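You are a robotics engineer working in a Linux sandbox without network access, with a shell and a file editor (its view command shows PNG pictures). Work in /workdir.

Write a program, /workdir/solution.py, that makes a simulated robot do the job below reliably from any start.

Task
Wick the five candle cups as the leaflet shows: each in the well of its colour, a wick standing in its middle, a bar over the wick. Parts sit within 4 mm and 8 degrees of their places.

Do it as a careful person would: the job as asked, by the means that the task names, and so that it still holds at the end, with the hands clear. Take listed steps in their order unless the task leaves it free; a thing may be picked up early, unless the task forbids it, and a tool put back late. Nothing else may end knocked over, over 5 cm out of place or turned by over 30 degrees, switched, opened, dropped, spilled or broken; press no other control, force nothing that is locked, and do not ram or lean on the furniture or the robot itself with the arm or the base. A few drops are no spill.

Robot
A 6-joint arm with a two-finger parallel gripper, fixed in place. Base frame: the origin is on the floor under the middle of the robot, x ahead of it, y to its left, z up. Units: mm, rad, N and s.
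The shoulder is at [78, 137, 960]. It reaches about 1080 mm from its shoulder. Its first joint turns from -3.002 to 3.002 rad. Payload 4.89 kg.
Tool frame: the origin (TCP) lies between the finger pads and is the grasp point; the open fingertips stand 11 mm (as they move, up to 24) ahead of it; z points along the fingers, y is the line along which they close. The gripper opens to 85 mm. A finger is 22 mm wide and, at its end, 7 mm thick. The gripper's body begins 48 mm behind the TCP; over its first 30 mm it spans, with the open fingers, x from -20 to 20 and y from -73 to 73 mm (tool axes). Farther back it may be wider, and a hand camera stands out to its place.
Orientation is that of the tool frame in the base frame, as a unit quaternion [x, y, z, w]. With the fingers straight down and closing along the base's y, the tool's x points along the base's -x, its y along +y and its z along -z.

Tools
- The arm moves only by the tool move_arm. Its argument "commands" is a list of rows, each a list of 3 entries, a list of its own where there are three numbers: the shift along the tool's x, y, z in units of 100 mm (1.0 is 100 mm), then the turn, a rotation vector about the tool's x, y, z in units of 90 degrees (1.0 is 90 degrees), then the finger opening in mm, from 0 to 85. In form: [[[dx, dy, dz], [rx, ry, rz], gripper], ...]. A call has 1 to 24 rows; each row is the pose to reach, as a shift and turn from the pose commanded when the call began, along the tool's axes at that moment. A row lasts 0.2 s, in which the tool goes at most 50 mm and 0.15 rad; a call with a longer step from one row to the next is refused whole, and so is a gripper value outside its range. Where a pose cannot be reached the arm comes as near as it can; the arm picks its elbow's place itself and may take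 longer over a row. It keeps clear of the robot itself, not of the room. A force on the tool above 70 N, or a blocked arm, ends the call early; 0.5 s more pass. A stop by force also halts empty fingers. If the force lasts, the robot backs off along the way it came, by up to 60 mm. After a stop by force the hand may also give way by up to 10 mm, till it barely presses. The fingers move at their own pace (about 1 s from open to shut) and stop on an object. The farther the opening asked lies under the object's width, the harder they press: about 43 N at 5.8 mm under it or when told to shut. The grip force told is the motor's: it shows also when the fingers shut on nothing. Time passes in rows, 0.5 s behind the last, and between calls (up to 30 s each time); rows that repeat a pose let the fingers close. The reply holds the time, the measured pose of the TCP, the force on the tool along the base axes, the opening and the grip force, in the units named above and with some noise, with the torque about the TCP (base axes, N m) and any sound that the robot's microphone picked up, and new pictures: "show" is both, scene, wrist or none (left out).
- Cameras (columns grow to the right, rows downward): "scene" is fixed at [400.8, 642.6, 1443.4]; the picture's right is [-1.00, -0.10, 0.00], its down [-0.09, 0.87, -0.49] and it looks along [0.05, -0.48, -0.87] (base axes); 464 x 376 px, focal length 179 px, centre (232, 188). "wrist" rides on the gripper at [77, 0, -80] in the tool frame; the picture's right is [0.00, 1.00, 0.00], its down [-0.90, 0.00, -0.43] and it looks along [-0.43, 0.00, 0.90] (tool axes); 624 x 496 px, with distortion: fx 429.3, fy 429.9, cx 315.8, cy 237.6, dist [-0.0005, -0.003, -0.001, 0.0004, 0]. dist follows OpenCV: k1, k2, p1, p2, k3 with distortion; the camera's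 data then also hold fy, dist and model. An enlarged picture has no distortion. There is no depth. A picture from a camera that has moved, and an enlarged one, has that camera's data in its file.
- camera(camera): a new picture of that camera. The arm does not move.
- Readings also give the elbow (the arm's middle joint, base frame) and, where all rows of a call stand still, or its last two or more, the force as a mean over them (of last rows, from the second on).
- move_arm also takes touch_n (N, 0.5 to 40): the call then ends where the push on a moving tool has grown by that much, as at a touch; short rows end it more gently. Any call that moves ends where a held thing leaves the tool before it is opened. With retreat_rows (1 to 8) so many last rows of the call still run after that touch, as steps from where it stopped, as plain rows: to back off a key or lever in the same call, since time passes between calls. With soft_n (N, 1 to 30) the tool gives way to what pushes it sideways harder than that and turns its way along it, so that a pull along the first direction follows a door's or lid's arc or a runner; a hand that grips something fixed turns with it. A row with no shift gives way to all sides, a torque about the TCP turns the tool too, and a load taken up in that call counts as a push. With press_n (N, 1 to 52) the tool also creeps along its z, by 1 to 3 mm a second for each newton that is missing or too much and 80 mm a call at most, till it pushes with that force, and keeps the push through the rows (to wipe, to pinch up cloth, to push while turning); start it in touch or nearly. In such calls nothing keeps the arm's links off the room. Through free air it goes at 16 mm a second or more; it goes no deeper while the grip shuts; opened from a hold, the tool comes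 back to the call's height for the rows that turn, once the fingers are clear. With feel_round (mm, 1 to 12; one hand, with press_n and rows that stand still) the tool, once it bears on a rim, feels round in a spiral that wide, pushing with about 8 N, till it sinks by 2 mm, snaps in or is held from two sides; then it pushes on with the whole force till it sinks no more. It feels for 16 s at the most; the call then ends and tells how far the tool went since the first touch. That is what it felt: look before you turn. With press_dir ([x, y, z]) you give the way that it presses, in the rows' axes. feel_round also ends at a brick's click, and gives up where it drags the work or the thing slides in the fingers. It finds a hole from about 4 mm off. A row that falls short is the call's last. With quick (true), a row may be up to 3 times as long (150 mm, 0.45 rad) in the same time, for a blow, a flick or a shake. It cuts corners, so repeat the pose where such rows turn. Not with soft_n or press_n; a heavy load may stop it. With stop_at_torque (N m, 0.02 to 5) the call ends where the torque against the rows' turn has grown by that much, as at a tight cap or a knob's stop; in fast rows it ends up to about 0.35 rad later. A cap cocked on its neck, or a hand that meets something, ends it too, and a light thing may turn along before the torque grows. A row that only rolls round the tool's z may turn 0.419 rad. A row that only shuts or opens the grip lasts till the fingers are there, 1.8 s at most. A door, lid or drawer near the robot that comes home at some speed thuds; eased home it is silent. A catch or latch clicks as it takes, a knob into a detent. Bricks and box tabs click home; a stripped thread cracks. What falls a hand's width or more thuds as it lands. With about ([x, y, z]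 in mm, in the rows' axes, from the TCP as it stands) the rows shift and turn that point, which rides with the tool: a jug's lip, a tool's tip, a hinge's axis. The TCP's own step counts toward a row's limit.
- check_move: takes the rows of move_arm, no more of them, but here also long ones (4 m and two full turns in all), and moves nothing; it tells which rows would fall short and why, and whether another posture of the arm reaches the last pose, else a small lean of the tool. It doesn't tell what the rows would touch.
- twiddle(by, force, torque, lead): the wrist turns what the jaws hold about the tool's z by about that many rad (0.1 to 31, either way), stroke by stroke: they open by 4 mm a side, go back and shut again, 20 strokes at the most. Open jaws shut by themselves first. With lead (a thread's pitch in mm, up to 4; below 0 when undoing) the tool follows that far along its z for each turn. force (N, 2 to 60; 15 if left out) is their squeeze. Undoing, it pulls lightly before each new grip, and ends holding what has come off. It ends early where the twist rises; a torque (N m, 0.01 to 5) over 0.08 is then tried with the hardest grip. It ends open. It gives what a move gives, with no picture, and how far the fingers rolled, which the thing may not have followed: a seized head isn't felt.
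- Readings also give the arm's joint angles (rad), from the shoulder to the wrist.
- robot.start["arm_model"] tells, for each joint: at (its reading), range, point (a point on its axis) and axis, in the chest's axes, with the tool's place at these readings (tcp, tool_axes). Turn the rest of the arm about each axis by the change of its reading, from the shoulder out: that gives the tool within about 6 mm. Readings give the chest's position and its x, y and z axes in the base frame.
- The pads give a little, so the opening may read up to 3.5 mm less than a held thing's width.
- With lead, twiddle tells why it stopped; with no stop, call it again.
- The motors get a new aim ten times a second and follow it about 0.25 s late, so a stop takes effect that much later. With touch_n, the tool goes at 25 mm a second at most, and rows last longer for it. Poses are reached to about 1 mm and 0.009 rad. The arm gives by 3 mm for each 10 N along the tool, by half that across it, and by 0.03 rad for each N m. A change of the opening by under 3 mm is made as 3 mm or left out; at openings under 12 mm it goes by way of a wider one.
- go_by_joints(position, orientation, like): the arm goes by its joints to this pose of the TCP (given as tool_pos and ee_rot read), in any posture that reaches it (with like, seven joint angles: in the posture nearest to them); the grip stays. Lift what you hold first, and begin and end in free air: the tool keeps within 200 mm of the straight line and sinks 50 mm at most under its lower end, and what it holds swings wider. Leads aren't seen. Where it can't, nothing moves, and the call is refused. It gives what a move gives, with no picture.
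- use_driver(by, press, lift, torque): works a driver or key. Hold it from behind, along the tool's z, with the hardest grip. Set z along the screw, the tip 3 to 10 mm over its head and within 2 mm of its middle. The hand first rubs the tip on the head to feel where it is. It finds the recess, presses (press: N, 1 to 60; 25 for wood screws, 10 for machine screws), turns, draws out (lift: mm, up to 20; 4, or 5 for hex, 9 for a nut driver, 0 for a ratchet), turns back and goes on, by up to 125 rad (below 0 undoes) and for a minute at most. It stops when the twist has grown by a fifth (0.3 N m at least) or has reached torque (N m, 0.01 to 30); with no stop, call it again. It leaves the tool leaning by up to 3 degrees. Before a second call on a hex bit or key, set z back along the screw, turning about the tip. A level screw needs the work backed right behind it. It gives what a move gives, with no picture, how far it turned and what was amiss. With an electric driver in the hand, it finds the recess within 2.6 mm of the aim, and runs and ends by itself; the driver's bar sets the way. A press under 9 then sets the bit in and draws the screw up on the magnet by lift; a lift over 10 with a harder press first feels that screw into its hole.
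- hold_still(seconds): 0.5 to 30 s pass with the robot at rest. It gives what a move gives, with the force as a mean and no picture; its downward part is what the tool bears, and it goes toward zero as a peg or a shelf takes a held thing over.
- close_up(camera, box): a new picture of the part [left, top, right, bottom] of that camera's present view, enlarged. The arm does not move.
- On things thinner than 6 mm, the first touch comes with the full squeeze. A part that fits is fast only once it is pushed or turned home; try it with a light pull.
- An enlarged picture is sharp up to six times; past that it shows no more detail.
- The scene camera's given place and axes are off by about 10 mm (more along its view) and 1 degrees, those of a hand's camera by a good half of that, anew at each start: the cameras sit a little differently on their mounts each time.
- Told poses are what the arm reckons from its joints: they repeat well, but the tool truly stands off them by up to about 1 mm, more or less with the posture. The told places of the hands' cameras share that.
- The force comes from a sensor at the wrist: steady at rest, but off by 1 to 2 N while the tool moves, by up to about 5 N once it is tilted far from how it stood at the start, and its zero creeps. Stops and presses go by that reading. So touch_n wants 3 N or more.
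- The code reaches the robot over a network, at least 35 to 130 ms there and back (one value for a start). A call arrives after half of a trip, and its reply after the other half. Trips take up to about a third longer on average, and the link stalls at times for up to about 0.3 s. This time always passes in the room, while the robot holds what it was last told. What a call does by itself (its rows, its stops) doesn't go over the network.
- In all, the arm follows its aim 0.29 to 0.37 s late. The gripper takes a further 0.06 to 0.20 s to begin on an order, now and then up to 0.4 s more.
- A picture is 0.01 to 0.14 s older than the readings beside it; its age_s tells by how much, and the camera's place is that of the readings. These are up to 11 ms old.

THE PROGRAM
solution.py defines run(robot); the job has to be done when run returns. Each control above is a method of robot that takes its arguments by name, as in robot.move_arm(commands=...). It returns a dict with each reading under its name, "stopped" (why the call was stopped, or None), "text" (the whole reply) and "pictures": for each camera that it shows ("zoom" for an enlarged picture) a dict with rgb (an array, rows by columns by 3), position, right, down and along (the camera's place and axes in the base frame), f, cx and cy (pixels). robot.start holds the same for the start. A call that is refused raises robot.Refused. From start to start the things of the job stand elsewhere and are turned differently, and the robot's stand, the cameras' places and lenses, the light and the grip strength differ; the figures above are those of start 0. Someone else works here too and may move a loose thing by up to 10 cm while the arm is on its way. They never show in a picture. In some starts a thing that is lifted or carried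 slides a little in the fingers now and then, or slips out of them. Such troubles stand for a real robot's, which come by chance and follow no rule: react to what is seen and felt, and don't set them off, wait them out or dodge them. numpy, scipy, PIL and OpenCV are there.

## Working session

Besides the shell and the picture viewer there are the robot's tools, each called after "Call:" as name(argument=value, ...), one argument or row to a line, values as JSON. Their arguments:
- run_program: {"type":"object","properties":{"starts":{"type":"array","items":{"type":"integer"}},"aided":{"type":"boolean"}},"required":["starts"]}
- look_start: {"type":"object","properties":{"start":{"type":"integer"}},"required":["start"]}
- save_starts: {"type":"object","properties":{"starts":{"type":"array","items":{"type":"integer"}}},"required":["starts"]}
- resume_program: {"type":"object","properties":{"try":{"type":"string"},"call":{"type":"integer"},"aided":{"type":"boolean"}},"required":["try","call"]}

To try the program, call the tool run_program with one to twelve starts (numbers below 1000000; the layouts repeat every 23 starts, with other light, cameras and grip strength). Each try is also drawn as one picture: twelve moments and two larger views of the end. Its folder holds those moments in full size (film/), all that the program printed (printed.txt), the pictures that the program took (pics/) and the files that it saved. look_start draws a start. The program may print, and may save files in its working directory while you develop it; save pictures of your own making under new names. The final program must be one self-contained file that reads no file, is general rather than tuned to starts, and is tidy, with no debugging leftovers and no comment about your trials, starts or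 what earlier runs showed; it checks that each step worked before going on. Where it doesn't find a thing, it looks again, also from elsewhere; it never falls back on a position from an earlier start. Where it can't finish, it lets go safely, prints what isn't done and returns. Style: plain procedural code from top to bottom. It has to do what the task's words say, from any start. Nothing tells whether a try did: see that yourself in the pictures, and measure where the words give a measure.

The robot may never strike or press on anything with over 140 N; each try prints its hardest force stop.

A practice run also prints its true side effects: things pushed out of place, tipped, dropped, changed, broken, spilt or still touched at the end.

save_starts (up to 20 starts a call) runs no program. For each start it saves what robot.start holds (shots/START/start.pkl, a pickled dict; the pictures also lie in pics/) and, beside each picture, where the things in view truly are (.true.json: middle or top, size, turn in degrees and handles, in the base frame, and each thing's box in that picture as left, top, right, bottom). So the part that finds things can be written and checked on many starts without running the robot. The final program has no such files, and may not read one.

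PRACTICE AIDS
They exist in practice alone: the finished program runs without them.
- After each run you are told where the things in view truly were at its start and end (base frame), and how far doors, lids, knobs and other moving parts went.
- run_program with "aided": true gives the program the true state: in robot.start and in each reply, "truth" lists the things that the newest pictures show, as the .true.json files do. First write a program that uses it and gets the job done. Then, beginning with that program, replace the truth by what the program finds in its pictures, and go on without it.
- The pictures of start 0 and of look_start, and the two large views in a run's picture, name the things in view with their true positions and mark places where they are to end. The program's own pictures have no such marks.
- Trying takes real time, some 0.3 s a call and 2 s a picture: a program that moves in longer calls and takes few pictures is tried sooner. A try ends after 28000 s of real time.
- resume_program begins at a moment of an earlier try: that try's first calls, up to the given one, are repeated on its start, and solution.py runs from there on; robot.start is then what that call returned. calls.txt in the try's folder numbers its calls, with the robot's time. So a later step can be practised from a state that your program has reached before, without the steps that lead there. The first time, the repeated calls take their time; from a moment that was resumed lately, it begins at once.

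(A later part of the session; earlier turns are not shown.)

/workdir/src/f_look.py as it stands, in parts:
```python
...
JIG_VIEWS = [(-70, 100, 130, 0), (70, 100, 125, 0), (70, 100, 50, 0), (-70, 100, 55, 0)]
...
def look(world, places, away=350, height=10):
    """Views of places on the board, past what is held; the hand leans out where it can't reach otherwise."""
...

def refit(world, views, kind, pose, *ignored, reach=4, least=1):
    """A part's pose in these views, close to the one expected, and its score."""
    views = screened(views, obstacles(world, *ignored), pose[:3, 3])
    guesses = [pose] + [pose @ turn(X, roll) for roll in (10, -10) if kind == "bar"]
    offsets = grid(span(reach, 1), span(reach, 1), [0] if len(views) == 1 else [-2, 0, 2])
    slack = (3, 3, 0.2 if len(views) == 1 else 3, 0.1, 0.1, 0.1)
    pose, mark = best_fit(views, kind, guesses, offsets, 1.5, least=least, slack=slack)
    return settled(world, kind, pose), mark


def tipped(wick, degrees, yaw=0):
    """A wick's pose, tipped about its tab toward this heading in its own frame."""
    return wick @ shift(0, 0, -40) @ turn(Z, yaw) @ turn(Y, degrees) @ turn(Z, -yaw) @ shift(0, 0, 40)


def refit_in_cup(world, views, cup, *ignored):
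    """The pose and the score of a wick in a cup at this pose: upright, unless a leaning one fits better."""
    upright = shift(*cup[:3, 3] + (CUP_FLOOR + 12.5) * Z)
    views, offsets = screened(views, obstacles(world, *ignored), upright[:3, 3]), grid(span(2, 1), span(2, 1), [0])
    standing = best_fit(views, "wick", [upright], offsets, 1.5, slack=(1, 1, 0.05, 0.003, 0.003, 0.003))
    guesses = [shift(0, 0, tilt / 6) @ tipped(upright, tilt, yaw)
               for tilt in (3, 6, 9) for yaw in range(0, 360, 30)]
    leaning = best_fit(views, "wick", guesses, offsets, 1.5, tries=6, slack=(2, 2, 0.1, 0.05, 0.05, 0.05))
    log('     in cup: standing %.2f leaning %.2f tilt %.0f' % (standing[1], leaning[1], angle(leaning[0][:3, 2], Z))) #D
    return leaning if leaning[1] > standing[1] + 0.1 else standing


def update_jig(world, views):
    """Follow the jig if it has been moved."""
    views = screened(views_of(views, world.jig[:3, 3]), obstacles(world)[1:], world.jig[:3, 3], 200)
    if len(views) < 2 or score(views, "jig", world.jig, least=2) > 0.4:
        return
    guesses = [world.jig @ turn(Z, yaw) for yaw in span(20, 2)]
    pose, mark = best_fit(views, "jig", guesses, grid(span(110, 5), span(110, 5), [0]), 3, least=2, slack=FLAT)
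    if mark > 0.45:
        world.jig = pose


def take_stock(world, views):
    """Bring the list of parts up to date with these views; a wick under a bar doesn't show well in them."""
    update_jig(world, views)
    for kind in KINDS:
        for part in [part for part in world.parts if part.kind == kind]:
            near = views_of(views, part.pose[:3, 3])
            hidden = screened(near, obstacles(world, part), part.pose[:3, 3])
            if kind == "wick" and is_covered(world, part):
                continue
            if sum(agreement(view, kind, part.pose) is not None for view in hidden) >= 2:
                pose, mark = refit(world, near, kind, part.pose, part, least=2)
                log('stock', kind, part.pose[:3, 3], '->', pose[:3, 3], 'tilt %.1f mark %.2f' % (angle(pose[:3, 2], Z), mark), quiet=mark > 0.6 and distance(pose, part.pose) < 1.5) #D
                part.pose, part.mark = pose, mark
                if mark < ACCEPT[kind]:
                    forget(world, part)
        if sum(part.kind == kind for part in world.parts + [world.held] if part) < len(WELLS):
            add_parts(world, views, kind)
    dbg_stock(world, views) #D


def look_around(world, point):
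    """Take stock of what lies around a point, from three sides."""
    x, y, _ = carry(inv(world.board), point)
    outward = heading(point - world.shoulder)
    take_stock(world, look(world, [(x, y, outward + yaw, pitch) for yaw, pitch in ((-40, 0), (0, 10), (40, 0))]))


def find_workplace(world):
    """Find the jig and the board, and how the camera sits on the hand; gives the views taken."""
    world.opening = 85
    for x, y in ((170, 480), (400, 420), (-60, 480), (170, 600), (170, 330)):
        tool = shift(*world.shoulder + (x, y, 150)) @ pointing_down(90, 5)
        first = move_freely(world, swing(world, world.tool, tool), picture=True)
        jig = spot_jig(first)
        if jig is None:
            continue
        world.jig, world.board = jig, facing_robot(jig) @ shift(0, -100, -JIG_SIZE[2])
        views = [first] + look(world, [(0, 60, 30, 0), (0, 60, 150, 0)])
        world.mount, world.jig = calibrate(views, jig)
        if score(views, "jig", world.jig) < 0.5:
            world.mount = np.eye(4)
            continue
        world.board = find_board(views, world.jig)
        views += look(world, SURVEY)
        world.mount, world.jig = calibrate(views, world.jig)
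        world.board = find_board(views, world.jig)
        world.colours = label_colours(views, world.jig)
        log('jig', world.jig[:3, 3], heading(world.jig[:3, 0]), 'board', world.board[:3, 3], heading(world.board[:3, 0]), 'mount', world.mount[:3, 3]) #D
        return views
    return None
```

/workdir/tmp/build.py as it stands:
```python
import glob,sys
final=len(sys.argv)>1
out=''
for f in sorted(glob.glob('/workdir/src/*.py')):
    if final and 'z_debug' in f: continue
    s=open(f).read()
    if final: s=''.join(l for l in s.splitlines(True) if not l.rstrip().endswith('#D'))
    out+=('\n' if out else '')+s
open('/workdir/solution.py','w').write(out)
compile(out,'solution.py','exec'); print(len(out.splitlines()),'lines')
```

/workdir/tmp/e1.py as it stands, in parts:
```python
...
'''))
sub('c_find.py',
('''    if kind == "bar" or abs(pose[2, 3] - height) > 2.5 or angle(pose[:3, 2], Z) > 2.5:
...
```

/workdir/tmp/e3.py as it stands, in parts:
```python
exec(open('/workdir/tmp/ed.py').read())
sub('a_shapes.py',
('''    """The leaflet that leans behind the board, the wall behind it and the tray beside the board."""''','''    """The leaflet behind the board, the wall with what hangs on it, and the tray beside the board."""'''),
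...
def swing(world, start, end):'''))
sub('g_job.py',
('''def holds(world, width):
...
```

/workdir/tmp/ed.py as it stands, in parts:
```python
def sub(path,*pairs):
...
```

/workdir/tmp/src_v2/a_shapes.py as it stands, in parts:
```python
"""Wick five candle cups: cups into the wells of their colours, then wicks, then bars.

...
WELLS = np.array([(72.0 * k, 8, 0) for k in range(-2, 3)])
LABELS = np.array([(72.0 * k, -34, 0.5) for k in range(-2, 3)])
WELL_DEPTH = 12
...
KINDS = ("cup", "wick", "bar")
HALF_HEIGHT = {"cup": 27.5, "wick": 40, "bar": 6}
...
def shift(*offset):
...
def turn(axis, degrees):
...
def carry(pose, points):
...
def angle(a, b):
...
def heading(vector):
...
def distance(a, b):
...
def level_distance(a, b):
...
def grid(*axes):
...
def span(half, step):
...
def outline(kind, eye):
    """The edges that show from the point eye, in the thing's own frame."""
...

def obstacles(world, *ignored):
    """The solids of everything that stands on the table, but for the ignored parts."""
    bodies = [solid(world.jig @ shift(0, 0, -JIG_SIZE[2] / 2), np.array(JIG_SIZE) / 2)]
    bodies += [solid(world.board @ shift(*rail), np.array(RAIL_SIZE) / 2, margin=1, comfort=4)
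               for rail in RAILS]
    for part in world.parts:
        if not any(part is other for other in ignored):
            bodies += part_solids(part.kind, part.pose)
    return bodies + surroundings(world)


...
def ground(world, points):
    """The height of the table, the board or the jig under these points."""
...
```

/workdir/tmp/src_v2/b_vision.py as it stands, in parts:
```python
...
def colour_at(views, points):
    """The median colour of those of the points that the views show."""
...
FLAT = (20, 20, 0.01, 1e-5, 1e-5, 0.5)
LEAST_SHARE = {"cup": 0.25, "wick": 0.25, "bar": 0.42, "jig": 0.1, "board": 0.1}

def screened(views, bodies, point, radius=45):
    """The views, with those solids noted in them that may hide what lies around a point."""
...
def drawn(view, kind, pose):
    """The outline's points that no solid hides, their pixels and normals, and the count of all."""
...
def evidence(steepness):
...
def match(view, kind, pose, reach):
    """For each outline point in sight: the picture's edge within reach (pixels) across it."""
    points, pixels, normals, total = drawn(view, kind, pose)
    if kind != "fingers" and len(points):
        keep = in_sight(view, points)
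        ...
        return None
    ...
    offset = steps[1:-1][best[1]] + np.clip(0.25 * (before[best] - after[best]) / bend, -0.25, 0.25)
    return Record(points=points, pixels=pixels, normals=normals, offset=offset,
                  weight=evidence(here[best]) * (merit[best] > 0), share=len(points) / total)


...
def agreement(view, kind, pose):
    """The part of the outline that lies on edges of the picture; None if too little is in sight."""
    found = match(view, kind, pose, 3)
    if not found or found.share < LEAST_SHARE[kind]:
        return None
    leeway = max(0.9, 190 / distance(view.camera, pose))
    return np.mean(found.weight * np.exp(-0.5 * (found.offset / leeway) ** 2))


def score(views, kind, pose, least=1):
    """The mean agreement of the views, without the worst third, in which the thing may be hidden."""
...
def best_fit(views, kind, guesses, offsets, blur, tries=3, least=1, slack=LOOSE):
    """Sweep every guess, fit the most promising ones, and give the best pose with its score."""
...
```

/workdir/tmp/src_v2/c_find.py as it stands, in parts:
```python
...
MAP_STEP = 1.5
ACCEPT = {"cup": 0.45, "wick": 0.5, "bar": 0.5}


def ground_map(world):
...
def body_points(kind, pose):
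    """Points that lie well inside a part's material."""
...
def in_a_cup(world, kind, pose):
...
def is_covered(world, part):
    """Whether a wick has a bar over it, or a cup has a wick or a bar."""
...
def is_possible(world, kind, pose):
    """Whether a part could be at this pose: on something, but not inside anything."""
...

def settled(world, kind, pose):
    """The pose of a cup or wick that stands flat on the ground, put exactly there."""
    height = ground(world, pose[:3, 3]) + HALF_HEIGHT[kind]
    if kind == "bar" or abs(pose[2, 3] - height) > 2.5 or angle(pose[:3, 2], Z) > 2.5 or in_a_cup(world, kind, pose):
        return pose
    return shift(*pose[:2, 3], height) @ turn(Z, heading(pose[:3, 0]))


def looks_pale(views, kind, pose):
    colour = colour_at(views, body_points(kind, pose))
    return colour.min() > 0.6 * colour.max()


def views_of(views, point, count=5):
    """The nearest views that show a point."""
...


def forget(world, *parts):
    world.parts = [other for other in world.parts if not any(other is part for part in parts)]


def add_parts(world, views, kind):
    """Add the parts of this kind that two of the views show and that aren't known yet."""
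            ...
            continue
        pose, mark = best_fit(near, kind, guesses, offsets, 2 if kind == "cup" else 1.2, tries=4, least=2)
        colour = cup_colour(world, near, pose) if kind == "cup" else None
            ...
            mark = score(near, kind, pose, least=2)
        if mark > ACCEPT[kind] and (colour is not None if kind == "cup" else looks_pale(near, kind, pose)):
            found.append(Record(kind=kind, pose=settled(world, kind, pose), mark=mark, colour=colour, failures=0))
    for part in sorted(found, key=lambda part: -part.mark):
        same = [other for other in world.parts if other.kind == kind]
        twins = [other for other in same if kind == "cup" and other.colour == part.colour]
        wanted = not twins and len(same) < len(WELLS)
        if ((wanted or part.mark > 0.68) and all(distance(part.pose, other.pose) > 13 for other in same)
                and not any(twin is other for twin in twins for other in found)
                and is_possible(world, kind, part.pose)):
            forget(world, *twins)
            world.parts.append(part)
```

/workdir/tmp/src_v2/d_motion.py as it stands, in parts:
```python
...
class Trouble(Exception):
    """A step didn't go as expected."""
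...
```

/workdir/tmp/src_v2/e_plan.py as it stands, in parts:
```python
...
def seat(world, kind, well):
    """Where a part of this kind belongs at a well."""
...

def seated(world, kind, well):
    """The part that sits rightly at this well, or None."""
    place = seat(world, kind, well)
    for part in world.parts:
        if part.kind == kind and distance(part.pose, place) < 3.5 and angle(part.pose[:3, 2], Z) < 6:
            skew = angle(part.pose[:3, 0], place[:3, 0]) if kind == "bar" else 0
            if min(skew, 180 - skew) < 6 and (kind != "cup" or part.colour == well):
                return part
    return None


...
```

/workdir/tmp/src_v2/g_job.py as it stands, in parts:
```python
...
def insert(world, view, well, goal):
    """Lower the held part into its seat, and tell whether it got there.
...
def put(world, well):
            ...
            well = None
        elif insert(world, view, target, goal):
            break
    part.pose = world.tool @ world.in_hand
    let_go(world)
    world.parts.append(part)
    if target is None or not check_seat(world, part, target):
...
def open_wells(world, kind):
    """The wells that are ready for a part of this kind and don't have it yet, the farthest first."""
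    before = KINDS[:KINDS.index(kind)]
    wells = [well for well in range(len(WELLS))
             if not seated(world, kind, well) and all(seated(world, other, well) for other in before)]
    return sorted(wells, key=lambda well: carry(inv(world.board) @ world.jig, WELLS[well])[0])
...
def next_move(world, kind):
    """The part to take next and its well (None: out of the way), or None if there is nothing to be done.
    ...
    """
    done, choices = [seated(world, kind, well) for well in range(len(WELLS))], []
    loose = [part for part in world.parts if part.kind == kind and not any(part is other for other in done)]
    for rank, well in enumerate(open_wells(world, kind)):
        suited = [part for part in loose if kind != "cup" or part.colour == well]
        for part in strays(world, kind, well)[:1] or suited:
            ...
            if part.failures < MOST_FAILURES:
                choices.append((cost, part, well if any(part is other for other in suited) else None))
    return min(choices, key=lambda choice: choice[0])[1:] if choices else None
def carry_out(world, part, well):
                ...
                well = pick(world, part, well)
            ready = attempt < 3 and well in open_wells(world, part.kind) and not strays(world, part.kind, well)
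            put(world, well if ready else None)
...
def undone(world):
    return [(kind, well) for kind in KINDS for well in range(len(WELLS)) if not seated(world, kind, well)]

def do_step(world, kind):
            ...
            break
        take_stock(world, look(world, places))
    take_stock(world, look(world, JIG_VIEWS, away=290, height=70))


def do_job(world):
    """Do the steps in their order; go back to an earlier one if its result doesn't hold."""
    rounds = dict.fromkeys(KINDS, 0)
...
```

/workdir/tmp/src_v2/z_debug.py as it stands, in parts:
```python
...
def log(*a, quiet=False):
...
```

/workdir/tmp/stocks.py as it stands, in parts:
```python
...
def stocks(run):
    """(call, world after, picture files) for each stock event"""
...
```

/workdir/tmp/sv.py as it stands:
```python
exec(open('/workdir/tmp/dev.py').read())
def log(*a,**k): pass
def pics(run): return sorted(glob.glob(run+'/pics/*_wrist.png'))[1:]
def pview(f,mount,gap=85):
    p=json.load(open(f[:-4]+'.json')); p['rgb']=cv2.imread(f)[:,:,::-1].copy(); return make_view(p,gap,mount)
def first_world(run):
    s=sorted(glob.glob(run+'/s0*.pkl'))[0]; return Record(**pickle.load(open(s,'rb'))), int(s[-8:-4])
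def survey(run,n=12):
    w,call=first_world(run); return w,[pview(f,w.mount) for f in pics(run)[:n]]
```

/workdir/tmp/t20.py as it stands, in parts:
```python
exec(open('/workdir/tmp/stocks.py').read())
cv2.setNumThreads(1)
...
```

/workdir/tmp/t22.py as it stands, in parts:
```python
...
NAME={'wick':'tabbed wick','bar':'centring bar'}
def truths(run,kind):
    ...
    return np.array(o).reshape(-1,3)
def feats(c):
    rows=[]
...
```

```bash
cd /workdir && cat > tmp/t23.py <<'E'
src=open('/workdir/tmp/t22.py').read(); exec(src[:src.index('seen=[]')])
def proofs(c,base):
    rows=[]
    for d in c['det']:
        ev=d['w']*np.exp(-.5*(d['off']/max(.9,190/d['d']))**2); L=d['local']; tot=len(ev)/d['share']
        if c['kind']=='bar':
            g=(abs(L[:,0])>27.5)&(np.hypot(L[:,0],L[:,1])>6); n1=g.sum()/d['share']
        else: g=L[:,2]<-36; n1=20
        n1=max(n1,1); n2=max(tot-n1,1)
        rows.append(((ev[g]-base).sum()/n1+base,(ev[~g]-base).sum()/n2+base))
    return np.array(rows)
for kind in ('bar','wick'):
  for name,f in (('geo0',lambda c:np.sqrt(proofs(c,0).prod(1))),('geo.2',lambda c:np.sqrt(proofs(c,.2).prod(1))),('min0',lambda c:proofs(c,0).min(1))):
    T,F,M=[],[],[]
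    for c in C:
        if c['kind']!=kind or max(c['marks'])<.5: continue
        if [o for o in C if o is not c and o['run']==c['run'] and o['call']==c['call'] and o['kind']==kind and distance(o['pose'],c['pose'])<13 and (max(o['marks']),id(o))>(max(c['marks']),id(c))]: continue
        Tr=truths(c['run'],kind); dt=norm(Tr-c['pose'][:3,3],axis=1).min() if len(Tr) else 999
        p=np.sort(f(c))[::-1][:2].mean(); b=carry(inv(c['board']),c['pose'][:3,3])
        s='%s/%d(%d,%d,%d)t%d'%(c['run'][6:].replace('_start','s'),c['call'],*b,angle(c['pose'][:3,2],Z))
        real=dt<5 or (c['known']<3 and max(c['marks'])>.69 and not c['incup'] and b[1]<135)
        (T if real else M if c['incup'] and c['known']<7 else F).append((p,s))
    T.sort(); F.sort(reverse=True)
    print(kind,name,'true',len(T),' '.join('%.2f'%p for p,s in T[:14]))
    print('    other',len(F),' '.join('%.2f'%p for p,s in F[:30]))
    if name=='geo0': print('    T',[s for p,s in T[:6]]); print('    F',[s for p,s in F[:16]])
E
python tmp/t23.py
```

```text
bar geo0 true 141 0.37 0.39 0.43 0.44 0.49 0.51 0.51 0.52 0.53 0.54 0.54 0.55 0.55 0.56
    other 124 0.73 0.65 0.62 0.62 0.56 0.56 0.54 0.53 0.53 0.53 0.52 0.52 0.52 0.51 0.51 0.50 0.47 0.47 0.46 0.46 0.46 0.44 0.44 0.43 0.43 0.42 0.41 0.41 0.40 0.39
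    T ['10s1/53(228,-25,16)t175', '10s20/127(311,104,6)t2', '10s4/135(310,138,4)t4', '10s1/158(330,117,6)t0', '10s14/97(355,147,0)t10', '10s1/163(330,117,5)t0']
    F ['11s7/12(291,160,1)t8', '10s14/187(33,-84,7)t89', '11s7/12(-11,147,36)t117', '11s10/12(43,148,33)t119', '11s7/56(290,159,1)t8', '11s7/12(38,147,35)t116', '10s12/12(101,152,26)t118', '11s9/56(75,55,32)t81', '10s14/128(68,55,30)t81', '11s26/12(118,151,28)t119', '11s7/117(290,160,1)t8', '11s26/56(287,150,-1)t8', '11s10/12(0,149,32)t119', '10s1/205(-149,139,5)t65', '10s1/209(-154,138,9)t65', '10s1/196(-156,138,7)t65']
bar geo.2 true 141 0.46 0.49 0.50 0.50 0.53 0.54 0.54 0.55 0.55 0.56 0.56 0.57 0.58 0.58
    other 124 0.73 0.66 0.63 0.62 0.60 0.58 0.57 0.57 0.57 0.56 0.56 0.55 0.55 0.55 0.53 0.52 0.51 0.51 0.51 0.51 0.50 0.50 0.49 0.48 0.48 0.47 0.47 0.47 0.46 0.46
bar min0 true 141 0.33 0.33 0.34 0.34 0.38 0.39 0.39 0.41 0.43 0.44 0.45 0.46 0.46 0.46
    other 124 0.65 0.63 0.51 0.50 0.47 0.47 0.46 0.45 0.45 0.45 0.45 0.44 0.43 0.43 0.43 0.42 0.41 0.41 0.39 0.39 0.37 0.37 0.36 0.36 0.35 0.35 0.34 0.33 0.31 0.31
wick geo0 true 88 0.50 0.64 0.65 0.65 0.66 0.69 0.70 0.72 0.72 0.72 0.72 0.73 0.73 0.73
    other 98 0.33 0.30 0.29 0.28 0.28 0.27 0.27 0.26 0.26 0.25 0.25 0.24 0.24 0.23 0.23 0.23 0.23 0.21 0.21 0.21 0.21 0.20 0.20 0.20 0.20 0.19 0.19 0.18 0.18 0.18
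    T ['11s29/33(304,-127,39)t13', '10s12/12(175,-210,-3)t95', '11s29/33(239,-128,41)t0', '10s20/12(167,-207,-3)t95', '11s29/33(209,-73,40)t0', '10s2/12(269,-73,40)t0']
    F ['11s7/12(-32,146,29)t93', '11s26/12(-22,147,27)t88', '11s29/33(74,48,1)t91', '10s20/114(74,48,1)t89', '11s26/12(106,146,28)t90', '11s23/155(74,48,1)t89', '10s20/102(74,48,1)t89', '11s7/155(74,48,2)t88', '10s14/12(130,148,25)t91', '10s12/100(74,49,0)t89', '10s4/135(74,49,0)t88', '11s7/104(81,49,0)t89', '11s23/12(-325,-23,39)t27', '11s37/12(112,148,25)t91', '11s9/154(82,49,0)t92', '11s9/12(111,148,25)t90']
wick geo.2 true 88 0.53 0.64 0.65 0.66 0.66 0.69 0.70 0.72 0.72 0.72 0.72 0.73 0.73 0.73
    other 98 0.42 0.38 0.38 0.37 0.37 0.37 0.36 0.36 0.36 0.36 0.36 0.35 0.35 0.35 0.35 0.35 0.35 0.34 0.34 0.34 0.34 0.34 0.34 0.34 0.34 0.34 0.33 0.33 0.33 0.33
wick min0 true 88 0.41 0.45 0.46 0.48 0.51 0.52 0.56 0.57 0.58 0.58 0.59 0.59 0.60 0.60
    other 98 0.22 0.19 0.18 0.17 0.16 0.15 0.14 0.14 0.14 0.14 0.13 0.13 0.13 0.12 0.11 0.11 0.11 0.11 0.11 0.11 0.11 0.11 0.10 0.10 0.10 0.10 0.10 0.10 0.10 0.09
```

```bash
cd /workdir && python - <<'E'
exec(open('tmp/ed.py').read())
sub('b_vision.py',
('''    return Record(points=points, pixels=pixels, normals=normals, offset=offset,
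                  weight=evidence(here[best]) * (merit[best] > 0), share=len(points) / total)
''','''    weight, leeway = evidence(here[best]) * (merit[best] > 0), max(0.9, 190 / distance(view.camera, pose))
    return Record(points=points, pixels=pixels, normals=normals, offset=offset, weight=weight,
                  support=weight * np.exp(-0.5 * (offset / leeway) ** 2), share=len(points) / total)
'''),
('''    if not found or found.share < LEAST_SHARE[kind]:
        return None
    leeway = max(0.9, 190 / distance(view.camera, pose))
    return np.mean(found.weight * np.exp(-0.5 * (found.offset / leeway) ** 2))
''','''    return found.support.mean() if found and found.share >= LEAST_SHARE[kind] else None
'''))
sub('c_find.py',
('''def views_of(''','''def proof(world, view, kind, pose):
    """How much of a part's ends and of its middle lies on edges that the jig doesn't account for."""
    found = match(view, kind, pose, 3)
    if not found:
        return 0.0
    _, pixels, normals, _ = drawn(view, "jig", world.jig)
    apart = (found.pixels + found.offset[:, None] * found.normals)[:, None] - pixels
    taken = (abs((apart * normals).sum(2)) < 2) & (norm(apart, axis=2) < 8) & (abs(found.normals @ normals.T) > 0.9)
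    support, whole = found.support * ~taken.any(1), outline(kind, carry(inv(pose), view.camera[:3, 3]))[:, :3]
    ends, all_ends = [(abs(points[:, 0]) > 27.5) | (points[:, 2] < -36)
                      for points in (carry(inv(pose), found.points), whole)]
    return np.sqrt(support[ends].sum() / max(all_ends.sum(), 1) * support[~ends].sum() / max((~all_ends).sum(), 1))


def views_of('''))
E
cat > tmp/t24.py <<'E'
exec(open('/workdir/tmp/stocks.py').read())
src=open('/workdir/tmp/t22.py').read(); exec(src[src.index('C=['):src.index('seen=[]')])
R=[]
for run in sorted(set(c['run'] for c in C)):
    for call,w,fs in stocks(run):
        cs=[c for c in C if c['run']==run and c['call']==call and max(c['marks'])>=.5]
        cs=[c for c in cs if not [o for o in cs if o is not c and o['kind']==c['kind'] and distance(o['pose'],c['pose'])<13 and (max(o['marks']),id(o))>(max(c['marks']),id(c))]]
        if not cs: continue
        vs=[pview(f,w.mount) for f in fs]
        for c in cs:
            kind=c['kind']; done=[seated(w,kind,k) for k in range(5)]
            w2=Record(**vars(w)); w2.parts=[p for p in w.parts if p.kind!=kind or any(p is d for d in done)]
            near=screened(views_of(vs,c['pose'][:3,3]),obstacles(w2),c['pose'][:3,3])
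            ps=sorted([proof(w2,v,kind,c['pose']) for v in near]+[0,0])
            Tr=truths(run,kind); dt=norm(Tr-c['pose'][:3,3],axis=1).min() if len(Tr) else 999; b=carry(inv(c['board']),c['pose'][:3,3])
            real=dt<5 or (c['known']<3 and max(c['marks'])>.6 and not c['incup'] and abs(b[0])>190)
            R.append((kind,'T' if real else 'M' if c['incup'] and c['known']<7 else 'F',np.mean(ps[-2:]),'%s/%d(%d,%d,%d)t%d'%(run[6:].replace('_start','s'),call,*b,angle(c['pose'][:3,2],Z))))
pickle.dump(R,open('tmp/proofs.pkl','wb'))
for kind in ('bar','wick'):
    T=sorted((p,s) for k,l,p,s in R if k==kind and l=='T'); F=sorted(((p,s) for k,l,p,s in R if k==kind and l=='F'),reverse=True); M=sorted((p,s) for k,l,p,s in R if k==kind and l=='M')
    print(kind,'T',len(T),' '.join('%.2f'%p for p,s in T[:14]),[s for p,s in T[:5]])
    print(kind,'F',len(F),' '.join('%.2f'%p for p,s in F[:24]),[s for p,s in F[:14]])
    print(kind,'M',' '.join('%.2f'%p for p,s in M))
E
python tmp/t24.py
```

```text
bar T 135 0.21 0.31 0.41 0.44 0.49 0.50 0.50 0.51 0.52 0.52 0.52 0.53 0.53 0.54 ['10s1/53(228,-25,16)t175', '10s20/127(311,104,6)t2', '10s4/135(310,138,4)t4', '10s1/158(330,117,6)t0', '10s14/97(355,147,0)t10']
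bar F 130 0.79 0.74 0.74 0.73 0.73 0.73 0.72 0.71 0.69 0.69 0.65 0.44 0.44 0.43 0.43 0.41 0.40 0.38 0.36 0.34 0.29 0.29 0.21 0.18 ['11s7/155(90,-83,5)t1', '11s9/142(91,-86,5)t2', '10s4/150(-59,-85,5)t0', '11s23/155(88,-85,5)t1', '11s9/154(-62,-84,5)t0', '10s1/158(91,-85,5)t2', '10s4/135(89,-84,5)t1', '10s1/163(90,-29,5)t0', '11s9/154(91,-86,4)t5', '10s4/150(89,-84,4)t4', '10s14/187(33,-84,7)t89', '10s1/205(-149,139,5)t65', '11s37/164(237,115,13)t85', '10s1/209(-154,138,9)t65']
bar M 
wick T 82 0.50 0.64 0.65 0.65 0.66 0.69 0.70 0.72 0.72 0.72 0.72 0.73 0.73 0.73 ['11s29/33(304,-127,39)t13', '10s12/12(175,-210,-3)t95', '11s29/33(239,-128,41)t0', '10s20/12(167,-207,-3)t95', '11s29/33(209,-73,40)t0']
wick F 104 0.81 0.80 0.79 0.78 0.78 0.73 0.29 0.28 0.27 0.27 0.26 0.25 0.25 0.24 0.24 0.23 0.23 0.21 0.21 0.20 0.20 0.19 0.19 0.19 ['10s20/102(99,-84,5)t94', '11s7/104(89,-84,40)t0', '11s5/12(104,-194,31)t0', '10s12/100(88,-87,40)t0', '10s20/114(89,-86,40)t0', '11s26/12(92,-197,31)t0', '11s29/33(74,48,1)t91', '10s20/114(74,48,1)t89', '11s23/155(74,48,1)t89', '10s20/102(74,48,1)t89', '11s7/155(74,48,2)t88', '10s12/100(74,49,0)t89', '10s4/135(74,49,0)t88', '11s7/104(81,49,0)t89']
wick M 0.00 0.00 0.00 0.00 0.00 0.00 0.00 0.00 0.00 0.00 0.00 0.00 0.00 0.00 0.00 0.00 0.02 0.07 0.12 0.13 0.19 0.29 0.45
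```

```bash
cd /workdir && python - <<'E'
exec(open('tmp/ed.py').read())
sub('b_vision.py',
('''LEAST_SHARE =''','''TIED = (1, 1, 0.05, 0.003, 0.003, 0.003)
LEAST_SHARE ='''))
sub('c_find.py',
('''ACCEPT = {"cup": 0.45, "wick": 0.5, "bar": 0.5}
''','''ACCEPT = {"cup": 0.45, "wick": 0.5, "bar": 0.5}
LEAST_PROOF = {"wick": 0.38, "bar": 0.45}
'''),
('''def settled(world, kind, pose):
    """The pose of a cup or wick that stands flat on the ground, put exactly there."""
    height = ground(world, pose[:3, 3]) + HALF_HEIGHT[kind]
    if kind == "bar" or abs(pose[2, 3] - height) > 2.5 or angle(pose[:3, 2], Z) > 2.5 or in_a_cup(world, kind, pose):
        return pose
    return shift(*pose[:2, 3], height) @ turn(Z, heading(pose[:3, 0]))
''','''def settled(world, views, kind, pose, mark, least):
    """A fitted pose and its score, made upright and exact in height if the part is in a seat or stands flat."""
    place = min((seat(world, kind, well) for well in ALL_WELLS), key=lambda place: distance(place, pose))
    if distance(place, pose) < 10:
        tied = best_fit(views, kind, [place], grid(span(2, 1), span(2, 1), [0]), 1.5, least=least, slack=TIED)
        return tied if tied[1] > mark - 0.1 else (pose, mark)
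    height = ground(world, pose[:3, 3]) + HALF_HEIGHT[kind]
    if kind != "bar" and abs(pose[2, 3] - height) < 2.5 and angle(pose[:3, 2], Z) < 2.5:
        pose = shift(*pose[:2, 3], height) @ turn(Z, heading(pose[:3, 0]))
    return pose, mark
'''),
('''def looks_pale(views, kind, pose):
    colour = colour_at(views, body_points(kind, pose))
    return colour.min() > 0.6 * colour.max()


''',''),
('''def views_of(''','''def is_convincing(world, views, kind, pose):
    """Whether a wick or a bar is as pale as they are, and two of the views show most of it."""
    colour = colour_at(views, body_points(kind, pose))
    proofs = sorted(proof(world, view, kind, pose) for view in views)
    return colour.min() > 0.6 * colour.max() and np.mean(proofs[-2:]) > LEAST_PROOF[kind]


def views_of('''),
('''tries=4, least=2)''','''tries=8, least=2)'''),
('''        if mark > ACCEPT[kind] and (colour is not None if kind == "cup" else looks_pale(near, kind, pose)):
            found.append(Record(kind=kind, pose=settled(world, kind, pose), mark=mark, colour=colour, failures=0))
    for part in sorted(found, key=lambda part: -part.mark):
        same = [other for other in world.parts if other.kind == kind]
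        twins = [other for other in same if kind == "cup" and other.colour == part.colour]
        wanted = not twins and len(same) < len(WELLS)
        if ((wanted or part.mark > 0.68) and all(distance(part.pose, other.pose) > 13 for other in same)
                and not any(twin is other for twin in twins for other in found)
                and is_possible(world, kind, part.pose)):
            forget(world, *twins)
''','''        pose, mark = settled(world, near, kind, pose, mark, least=2)
        if mark > ACCEPT[kind] and (colour is not None if kind == "cup" else is_convincing(world, near, kind, pose)):
            found.append(Record(kind=kind, pose=pose, mark=mark, colour=colour, failures=0))
    for part in sorted(found, key=lambda part: -part.mark):
        same = [other for other in world.parts if other.kind == kind]
        twins = [other for other in same if kind == "cup" and other.colour == part.colour]
        if (all(distance(part.pose, other.pose) > 13 for other in same) and is_possible(world, kind, part.pose)
                and not any(part.mark < 0.68 or among(twin, found) for twin in twins)):
            forget(world, *twins)
'''),
('''    world.parts = [other for other in world.parts if not any(other is part for part in parts)]''',
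 '''    world.parts = [other for other in world.parts if not among(other, parts)]'''),
)
sub('a_shapes.py',
('''LABELS = ''','''ALL_WELLS = range(len(WELLS))
LABELS = '''),
('''def obstacles(''','''def among(part, parts):
    return any(part is other for other in parts)


def obstacles('''),
('''        if not any(part is other for other in ignored):''','''        if not among(part, ignored):'''))
sub('e_plan.py',
('''def seated(world, kind, well):
    """The part that sits rightly at this well, or None."""
    place = seat(world, kind, well)
    for part in world.parts:
        if part.kind == kind and distance(part.pose, place) < 3.5 and angle(part.pose[:3, 2], Z) < 6:
            skew = angle(part.pose[:3, 0], place[:3, 0]) if kind == "bar" else 0
            if min(skew, 180 - skew) < 6 and (kind != "cup" or part.colour == well):
                return part
    return None
''','''def sits_rightly(kind, pose, place):
    skew = angle(pose[:3, 0], place[:3, 0]) if kind == "bar" else 0
    return distance(pose, place) < 3.5 and angle(pose[:3, 2], Z) < 6 and min(skew, 180 - skew) < 6


def seated(world, kind, well):
    """The part that sits rightly at this well, or None."""
    place = seat(world, kind, well)
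    for part in world.parts:
        if part.kind == kind and part.colour in (None, well) and sits_rightly(kind, part.pose, place):
            return part
    return None
'''))
s=open('src/f_look.py').read()
a=s.index('def refit(world'); b=s.index('def tipped')
s=s[:a]+'''def refit(world, views, kind, pose, *ignored, least=1):
    """A part's pose in these views, close to the one expected, and its score."""
    views = screened(views, obstacles(world, *ignored), pose[:3, 3])
    guesses = [pose] + [pose @ turn(X, roll) for roll in (10, -10) if kind == "bar"]
    offsets = grid(span(4, 1), span(4, 1), [0] if len(views) == 1 else [-2, 0, 2])
    slack = (3, 3, 0.2 if len(views) == 1 else 3, 0.1, 0.1, 0.1)
    return settled(world, views, kind, *best_fit(views, kind, guesses, offsets, 1.5, least=least, slack=slack), least)


'''+s[b:]
a=s.index('def update_jig'); b=s.index('def find_workplace')
s=s[:a]+'''def update_jig(world, views):
    """Follow the jig, with what it bears, if it has been moved."""
    views = screened(views_of(views, world.jig[:3, 3]), obstacles(world)[1:], world.jig[:3, 3], 200)
    if len(views) < 2 or score(views, "jig", world.jig, least=2) > 0.4:
        return
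    guesses = [world.jig @ turn(Z, yaw) for yaw in span(20, 2)]
    pose, mark = best_fit(views, "jig", guesses, grid(span(110, 5), span(110, 5), [0]), 3, least=2, slack=FLAT)
    log('JIG', pose[:3, 3], mark) #D
    if mark > 0.45:
        for part in world.parts:
            if ground(world, part.pose[:3, 3]) == world.jig[2, 3]:
                part.pose = pose @ inv(world.jig) @ part.pose
        world.jig = pose


def judge(world, views, part):
    """A known part's pose and score in these views; None if they don't show enough of its place.

    A wick under a bar doesn't show well in any.
    """
    near = views_of(views, part.pose[:3, 3])
    showing = [view for view in screened(near, obstacles(world, part), part.pose[:3, 3])
               if agreement(view, part.kind, part.pose) is not None]
    if len(showing) < 2 or (part.kind == "wick" and is_covered(world, part)):
        return None
    return refit(world, near, part.kind, part.pose, part, least=2)


def take_stock(world, views, well=None):
    """Bring the list of parts up to date; those in their seats only at a well that the views were taken of."""
    update_jig(world, views)
    for kind in KINDS:
        elsewhere = [seated(world, kind, other) for other in ALL_WELLS if other != well]
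        for part in [part for part in world.parts if part.kind == kind and not among(part, elsewhere)]:
            seen = judge(world, views, part)
            if seen:
                log('stock', kind, part.pose[:3, 3], '->', seen[0][:3, 3], 'tilt %.1f mark %.2f' % (angle(seen[0][:3, 2], Z), seen[1])) #D
                part.pose, part.mark = seen
                if part.mark < ACCEPT[kind]:
                    forget(world, part)
        if sum(part.kind == kind and part.failures < 3 for part in world.parts + [world.held] if part) < len(WELLS):
            add_parts(world, views, kind)
    dbg_stock(world, views) #D


def sides_of(world, point, *sides):
    """Places for views of a point; each side is a yaw, counted from the way the arm reaches, and a pitch."""
    x, y, _ = carry(inv(world.board), point)
    return [(x, y, heading(point - world.shoulder) + yaw, pitch) for yaw, pitch in sides]


def inspect(world, well):
    """Take stock of a well from close by, in views that show the floor of its cup."""
    log('INSPECT', well) #D
    places = sides_of(world, seat(world, "cup", well)[:3, 3], (-60, 10), (0, 10), (60, 10))
    take_stock(world, look(world, places, away=230, height=55), well)


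def in_doubt(world, views, well):
    """Whether these views speak against a part that is thought to sit rightly at a well."""
    for part in filter(None, [seated(world, kind, well) for kind in KINDS]):
        seen = judge(world, views, part)
        log('  well', well, part.kind, seen and (seen[0][:3, 3] - seat(world, part.kind, well)[:3, 3], 'tilt %.1f mark %.2f' % (angle(seen[0][:3, 2], Z), seen[1]))) #D
        if seen and (seen[1] < 0.55 or not sits_rightly(part.kind, seen[0], seat(world, part.kind, well))):
            return True
    return False


def look_around(world, point):
    """Take stock of what lies around a point, and of the wells near it."""
    views = look(world, sides_of(world, point, (-40, 0), (0, 10), (40, 0)))
    take_stock(world, views)
    for well in ALL_WELLS:
        apart = level_distance(shift(*point), seat(world, "cup", well))
        if apart < 40 or (apart < 120 and in_doubt(world, views, well)):
            inspect(world, well)


def look_at_jig(world):
    """Check that all that has been seated is still in its place."""
    views = look(world, JIG_VIEWS, away=290, height=70)
    take_stock(world, views)
    for well in ALL_WELLS:
        if in_doubt(world, views, well):
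            inspect(world, well)


'''+s[b:]
s=s.replace('slack=(1, 1, 0.05, 0.003, 0.003, 0.003))','slack=TIED)')
open('src/f_look.py','w').write(s)
sub('g_job.py',
('''        elif insert(world, view, target, goal):
            break
''','''        elif insert(world, view, target, goal):
            break
        elif attempt >= 2:
            raise Trouble(f"the {kind} doesn't go in")
'''),
('''well for well in range(len(WELLS))
''','''well for well in ALL_WELLS
'''),
('''for well in range(len(WELLS))], []''','''for well in ALL_WELLS], []'''),
('''not any(part is other for other in done)]''','''not among(part, done)]'''),
('''if kind != "cup" or part.colour == well]''','''if part.colour in (None, well)]'''),
('''well if any(part is other for other in suited) else None''','''well if among(part, suited) else None'''),
('''ready = attempt < 3 and''','''ready = attempt < 2 and'''),
('''for well in range(len(WELLS)) if not seated''','''for well in ALL_WELLS if not seated'''),
('''        take_stock(world, look(world, places))
    take_stock(world, look(world, JIG_VIEWS, away=290, height=70))
''','''        take_stock(world, look(world, places))
        for well in ALL_WELLS:
            if open_wells(world, kind) and not next_move(world, kind):
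                inspect(world, well)
    look_at_jig(world)
'''))
E
cat > tmp/t25.py <<'E'
exec(open('/workdir/tmp/stocks.py').read())
src=open('/workdir/tmp/t22.py').read(); exec(src[src.index('NAME='):src.index('def feats')])
NAME['cup']='candle cup'
def dbg_stock(*a): pass
cv2.setNumThreads(1)
for run in sys.argv[1:]:
    w,vs=survey(run); w.parts=[]; t0=time.time(); take_stock(w,vs)
    o=''
    for kind in KINDS:
        T=truths(run,kind); P=[p for p in w.parts if p.kind==kind]
        o+=' %s %d'%(kind,len(P))+''.join(' ?(%d,%d,%d %.2f)'%(*p.pose[:3,3],p.mark) for p in P if norm(T-p.pose[:3,3],axis=1).min()>3)
    print(run,o,'%.0fs'%(time.time()-t0),flush=True)
E
export OMP_NUM_THREADS=1 OPENBLAS_NUM_THREADS=1; python tmp/t25.py runs/010_* > tmp/c0.log 2>&1 & python tmp/t25.py runs/011_* ; wait; cat tmp/c0.log
```

```text
runs/011_start10  cup 5 wick 5 bar 5 26s
runs/011_start23  cup 5 wick 5 bar 5 26s
runs/011_start26  cup 5 wick 5 ?(296,388,779 0.72) bar 5 25s
runs/011_start29  cup 5 wick 4 bar 5 27s
runs/011_start37  cup 5 wick 5 bar 5 25s
runs/011_start5  cup 5 wick 5 ?(416,536,789 0.83) ?(476,511,789 0.80) ?(310,390,780 0.74) bar 5 25s
runs/011_start7  cup 5 wick 5 ?(655,456,789 0.85) ?(595,456,789 0.84) ?(625,511,789 0.79) ?(565,511,789 0.76) bar 5 ?(646,745,750 0.72) 23s
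runs/011_start9  cup 5 wick 5 bar 5 23s
runs/010_start1  cup 5 wick 5 bar 5 27s
runs/010_start12  cup 5 wick 5 bar 5 25s
runs/010_start14  cup 5 wick 5 bar 5 24s
runs/010_start2  cup 5 wick 5 bar 5 25s
runs/010_start20  cup 5 wick 5 bar 5 23s
runs/010_start4  cup 3 wick 5 bar 5 20s
```

```bash
cd /workdir && python tmp/build.py
```

```text
1696 lines
```

Call:
run_program(
  starts=[8,11,13,15,16,40,18,19,21,22],
  aided=true,
)

```text
start 8: the program crashed; ended at 901 s after 291 calls; force stops 0; side effects: none; picture: runs/012_start8/film.png
truly, at the start (base frame, mm): pouring jig middle [305.0, 684.0, 762.0], turned 0.0 degrees; candle cup middle [-60.0, 554.0, 776.0], turned -97.0 degrees; centring bar middle [555.0, 570.0, 763.0], turned 0.0 degrees; candle cup middle [133.0, 558.0, 776.0], turned -132.0 degrees; tabbed wick middle [532.0, 472.0, 789.0], turned 80.0 degrees; centring bar middle [655.0, 570.0, 763.0], turned 0.0 degrees; candle cup middle [273.0, 521.0, 776.0], turned 146.0 degrees; tabbed wick middle [632.0, 450.0, 789.0], turned 134.0 degrees; centring bar middle [555.0, 620.0, 763.0], turned 0.0 degrees; candle cup middle [15.0, 485.0, 776.0], turned 0.0 degrees; centring bar middle [655.0, 620.0, 763.0], turned 0.0 degrees; candle cup middle [43.0, 566.0, 776.0], turned 126.0 degrees; centring bar middle [644.0, 739.0, 751.0], turned 157.0 degrees
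truly, at the end (base frame, mm): pouring jig middle [305.0, 684.0, 762.0], turned 0.0 degrees; candle cup middle [162.0, 691.0, 790.0], turned -116.0 degrees; tabbed wick middle [377.0, 693.0, 809.0], turned 159.0 degrees; centring bar middle [555.0, 570.0, 763.0], turned 0.0 degrees; candle cup middle [234.0, 692.0, 790.0], turned -102.0 degrees; tabbed wick middle [304.0, 692.0, 809.0], turned 109.0 degrees; centring bar middle [655.0, 570.0, 763.0], turned 0.0 degrees; candle cup middle [304.0, 692.0, 790.0], turned 117.0 degrees; tabbed wick middle [449.0, 693.0, 809.0], turned 154.0 degrees; centring bar middle [555.0, 620.0, 763.0], turned 0.0 degrees; candle cup middle [377.0, 692.0, 790.0], turned -60.0 degrees; tabbed wick middle [245.0, 499.0, 789.0], turned 16.0 degrees; centring bar middle [655.0, 620.0, 763.0], turned 0.0 degrees; candle cup middle [449.0, 692.0, 790.0], turned 66.0 degrees; tabbed wick middle [161.0, 692.0, 809.0], turned 149.0 degrees; centring bar middle [644.0, 740.0, 751.0], turned 156.0 degrees
Looking again: the wick doesn't go in
Looking again: the wick doesn't go in
Looking again: the wick doesn't go in
Looking again: the wick doesn't go in
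Traceback (most recent call last):
  File "solution.py", line 1637, in run
    do_job(world)
    ~~~~~~^^^^^^^
  File "solution.py", line 1611, in do_job
    do_step(world, due[0])
    ~~~~~~~^^^^^^^^^^^^^^^
  File "solution.py", line 1600, in do_step
    look_at_jig(world)
    ~~~~~~~~~~~^^^^^^^
  File "solution.py", line 1319, in look_at_jig
    views = look(world, JIG_VIEWS, away=290, height=70)
  File "solution.py", line 1204, in look
    views.append(travel(world, aloft(world, tool), picture=True))
                 ~~~~~~^^^^^^^^^^^^^^^^^^^^^^^^^^^^^^^^^^^^^^^^^
  File "solution.py", line 1011, in travel
    return move_freely(world, rise + path + sink, picture=picture)
  File "solution.py", line 951, in move_freely
    view = move(world, poses + poses[-1:] * (2 if picture else 0), step, picture)
  File "solution.py", line 943, in move
    view = take_reply(world, world.robot.move_arm(commands=commands, **options, **show))
                             ~~~~~~~~~~~~~~~~~~~~^^^^^^^^^^^^^^^^^^^^^^^^^^^^^^^^^^^^^^
  File "solution.py", line 1663, in g
    if world.reply['t'] > CAP: log('CAP'); raise SystemError('cap')
                                           ^^^^^^^^^^^^^^^^^^^^^^^^
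SystemError: cap

start 11: the program ran to its end; ended at 438 s after 158 calls; force stops 0; side effects: none; picture: runs/012_start11/film.png
truly, at the start (base frame, mm): pouring jig middle [129.0, 669.0, 762.0], turned 0.0 degrees; candle cup middle [75.0, 516.0, 776.0], turned -134.0 degrees; tabbed wick middle [286.0, 367.0, 780.0], turned 119.0 degrees; centring bar middle [380.0, 556.0, 763.0], turned 0.0 degrees; candle cup middle [32.0, 427.0, 776.0], turned 162.0 degrees; tabbed wick middle [370.0, 443.0, 789.0], turned 0.0 degrees; centring bar middle [480.0, 556.0, 763.0], turned 0.0 degrees; candle cup middle [-130.0, 600.0, 776.0], turned 36.0 degrees; tabbed wick middle [430.0, 443.0, 789.0], turned 0.0 degrees; centring bar middle [379.0, 606.0, 763.0], turned 0.0 degrees; candle cup middle [-28.0, 509.0, 776.0], turned -130.0 degrees; tabbed wick middle [340.0, 498.0, 789.0], turned 0.0 degrees; centring bar middle [529.0, 683.0, 755.0], turned -103.0 degrees; candle cup middle [-247.0, 438.0, 776.0], turned -125.0 degrees; tabbed wick middle [400.0, 498.0, 789.0], turned 0.0 degrees; centring bar middle [446.0, 709.0, 753.0], turned -43.0 degrees
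truly, at the end (base frame, mm): pouring jig middle [129.0, 669.0, 762.0], turned 0.0 degrees; candle cup middle [-15.0, 676.0, 790.0], turned -124.0 degrees; centring bar middle [57.0, 677.0, 820.0], turned 90.0 degrees; candle cup middle [57.0, 676.0, 790.0], turned -167.0 degrees; tabbed wick middle [129.0, 677.0, 809.0], turned 30.0 degrees; centring bar middle [129.0, 677.0, 820.0], turned 90.0 degrees; candle cup middle [129.0, 677.0, 790.0], turned 46.0 degrees; tabbed wick middle [201.0, 677.0, 809.0], turned 30.0 degrees; centring bar middle [-15.0, 676.0, 820.0], turned 90.0 degrees; candle cup middle [201.0, 677.0, 790.0], turned -110.0 degrees; tabbed wick middle [-15.0, 676.0, 809.0], turned 31.0 degrees; centring bar middle [273.0, 677.0, 820.0], turned -90.0 degrees; candle cup middle [273.0, 677.0, 790.0], turned 145.0 degrees; tabbed wick middle [56.0, 677.0, 809.0], turned 40.0 degrees; centring bar middle [201.0, 677.0, 820.0], turned -90.0 degrees; candle leaflet middle [125.0, 841.0, 873.0], turned 2.0 degrees
end t=438 undone []

start 13: the simulator could not run this start; take another

start 15: the program did not end by itself; ended at 46 s after 16 calls; force stops 0; side effects: none; picture: runs/012_start15/film.png
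truly, at the start (base frame, mm): pouring jig middle [255.0, 684.0, 762.0], turned 0.0 degrees; candle cup middle [-124.0, 571.0, 776.0], turned 68.0 degrees; tabbed wick middle [469.0, 382.0, 780.0], turned -104.0 degrees; centring bar middle [480.0, 561.0, 762.0], turned -148.0 degrees; candle cup middle [139.0, 559.0, 776.0], turned -137.0 degrees; tabbed wick middle [495.0, 457.0, 789.0], turned 0.0 degrees; centring bar middle [605.0, 570.0, 763.0], turned 0.0 degrees; candle cup middle [60.0, 570.0, 776.0], turned 0.0 degrees; tabbed wick middle [555.0, 457.0, 789.0], turned 0.0 degrees; centring bar middle [576.0, 717.0, 755.0], turned 23.0 degrees; candle cup middle [-95.0, 441.0, 776.0], turned -95.0 degrees; tabbed wick middle [465.0, 512.0, 789.0], turned 0.0 degrees; centring bar middle [605.0, 620.0, 763.0], turned 0.0 degrees; candle cup middle [-32.0, 553.0, 776.0], turned -94.0 degrees; tabbed wick middle [525.0, 512.0, 789.0], turned 0.0 degrees; centring bar middle [571.0, 667.0, 761.0], turned 164.0 degrees
truly, at the end (base frame, mm): pouring jig middle [255.0, 684.0, 762.0], turned 0.0 degrees; candle cup middle [-124.0, 571.0, 776.0], turned 68.0 degrees; tabbed wick middle [469.0, 382.0, 780.0], turned -104.0 degrees; centring bar middle [480.0, 561.0, 762.0], turned -148.0 degrees; candle cup middle [139.0, 559.0, 776.0], turned -137.0 degrees; tabbed wick middle [495.0, 457.0, 789.0], turned 0.0 degrees; centring bar middle [605.0, 570.0, 763.0], turned 0.0 degrees; candle cup middle [60.0, 570.0, 776.0], turned 0.0 degrees; tabbed wick middle [555.0, 457.0, 789.0], turned 0.0 degrees; centring bar middle [576.0, 717.0, 755.0], turned 23.0 degrees; candle cup middle [-95.0, 441.0, 776.0], turned -95.0 degrees; tabbed wick middle [465.0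, 512.0, 789.0], turned 0.0 degrees; centring bar middle [605.0, 620.0, 763.0], turned 0.0 degrees; candle cup middle [-32.0, 553.0, 776.0], turned -94.0 degrees; tabbed wick middle [525.0, 512.0, 789.0], turned 0.0 degrees; centring bar middle [571.0, 667.0, 761.0], turned 164.0 degrees

start 16: the simulator could not run this start; take another

start 40: the simulator could not run this start; take another

start 18: the program ran to its end; ended at 480 s after 170 calls; force stops 0; side effects: none; picture: runs/012_start18/film.png
truly, at the start (base frame, mm): pouring jig middle [255.0, 684.0, 762.0], turned 0.0 degrees; candle cup middle [17.0, 580.0, 776.0], turned 94.0 degrees; tabbed wick middle [419.0, 462.0, 789.0], turned 60.0 degrees; centring bar middle [505.0, 570.0, 763.0], turned 0.0 degrees; candle cup middle [114.0, 536.0, 776.0], turned -111.0 degrees; tabbed wick middle [495.0, 457.0, 789.0], turned 0.0 degrees; centring bar middle [631.0, 596.0, 762.0], turned 38.0 degrees; candle cup middle [240.0, 515.0, 776.0], turned -115.0 degrees; tabbed wick middle [555.0, 457.0, 789.0], turned 0.0 degrees; centring bar middle [527.0, 726.0, 753.0], turned 144.0 degrees; candle cup middle [-39.0, 422.0, 774.0], turned 19.0 degrees; tabbed wick middle [465.0, 512.0, 789.0], turned 0.0 degrees; centring bar middle [597.0, 723.0, 753.0], turned -125.0 degrees; candle cup middle [-114.0, 523.0, 776.0], turned -129.0 degrees; tabbed wick middle [525.0, 512.0, 789.0], turned 0.0 degrees; centring bar middle [505.0, 670.0, 763.0], turned 0.0 degrees
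truly, at the end (base frame, mm): pouring jig middle [255.0, 684.0, 762.0], turned 0.0 degrees; candle cup middle [111.0, 691.0, 790.0], turned 85.0 degrees; tabbed wick middle [184.0, 692.0, 809.0], turned 89.0 degrees; centring bar middle [184.0, 691.0, 820.0], turned 90.0 degrees; candle cup middle [183.0, 692.0, 790.0], turned -81.0 degrees; tabbed wick middle [327.0, 693.0, 809.0], turned 31.0 degrees; centring bar middle [255.0, 692.0, 820.0], turned 90.0 degrees; candle cup middle [256.0, 692.0, 790.0], turned -75.0 degrees; tabbed wick middle [399.0, 693.0, 809.0], turned 20.0 degrees; centring bar middle [399.0, 692.0, 820.0], turned 90.0 degrees; candle cup middle [327.0, 692.0, 790.0], turned -31.0 degrees; tabbed wick middle [110.0, 692.0, 809.0], turned 30.0 degrees; centring bar middle [327.0, 691.0, 820.0], turned -90.0 degrees; candle cup middle [399.0, 692.0, 790.0], turned 157.0 degrees; tabbed wick middle [255.0, 693.0, 809.0], turned 20.0 degrees; centring bar middle [111.0, 691.0, 820.0], turned 90.0 degrees
Looking again: no way to hold a bar
end t=480 undone []

start 19: the simulator could not run this start; take another

start 21: the program ran to its end; ended at 440 s after 157 calls; force stops 0; side effects: none; picture: runs/012_start21/film.png
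truly, at the start (base frame, mm): pouring jig middle [305.0, 734.0, 762.0], turned 0.0 degrees; candle cup middle [111.0, 601.0, 776.0], turned -16.0 degrees; tabbed wick middle [459.0, 460.0, 780.0], turned 142.0 degrees; centring bar middle [529.0, 638.0, 762.0], turned 15.0 degrees; candle cup middle [211.0, 608.0, 776.0], turned 114.0 degrees; tabbed wick middle [545.0, 507.0, 789.0], turned 0.0 degrees; centring bar middle [655.0, 620.0, 763.0], turned 0.0 degrees; candle cup middle [-56.0, 617.0, 776.0], turned 43.0 degrees; tabbed wick middle [605.0, 507.0, 789.0], turned 0.0 degrees; centring bar middle [561.0, 777.0, 755.0], turned 19.0 degrees; candle cup middle [303.0, 550.0, 776.0], turned 144.0 degrees; tabbed wick middle [515.0, 562.0, 789.0], turned 0.0 degrees; centring bar middle [648.0, 756.0, 755.0], turned 106.0 degrees; candle cup middle [22.0, 500.0, 776.0], turned 114.0 degrees; tabbed wick middle [575.0, 562.0, 789.0], turned 0.0 degrees; centring bar middle [555.0, 720.0, 763.0], turned 0.0 degrees
truly, at the end (base frame, mm): pouring jig middle [305.0, 734.0, 762.0], turned 0.0 degrees; candle cup middle [161.0, 742.0, 790.0], turned -16.0 degrees; tabbed wick middle [448.0, 742.0, 809.0], turned 151.0 degrees; centring bar middle [162.0, 742.0, 820.0], turned 90.0 degrees; candle cup middle [233.0, 741.0, 790.0], turned 154.0 degrees; tabbed wick middle [306.0, 742.0, 809.0], turned 30.0 degrees; centring bar middle [377.0, 742.0, 820.0], turned 90.0 degrees; candle cup middle [305.0, 742.0, 790.0], turned 53.0 degrees; tabbed wick middle [376.0, 743.0, 809.0], turned 30.0 degrees; centring bar middle [305.0, 741.0, 820.0], turned -90.0 degrees; candle cup middle [377.0, 742.0, 790.0], turned 114.0 degrees; tabbed wick middle [161.0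, 742.0, 809.0], turned 30.0 degrees; centring bar middle [448.0, 741.0, 820.0], turned 90.0 degrees; candle cup middle [448.0, 742.0, 790.0], turned 54.0 degrees; tabbed wick middle [233.0, 742.0, 809.0], turned 30.0 degrees; centring bar middle [234.0, 741.0, 820.0], turned 90.0 degrees
end t=440 undone []

start 22: the simulator could not run this start; take another
```

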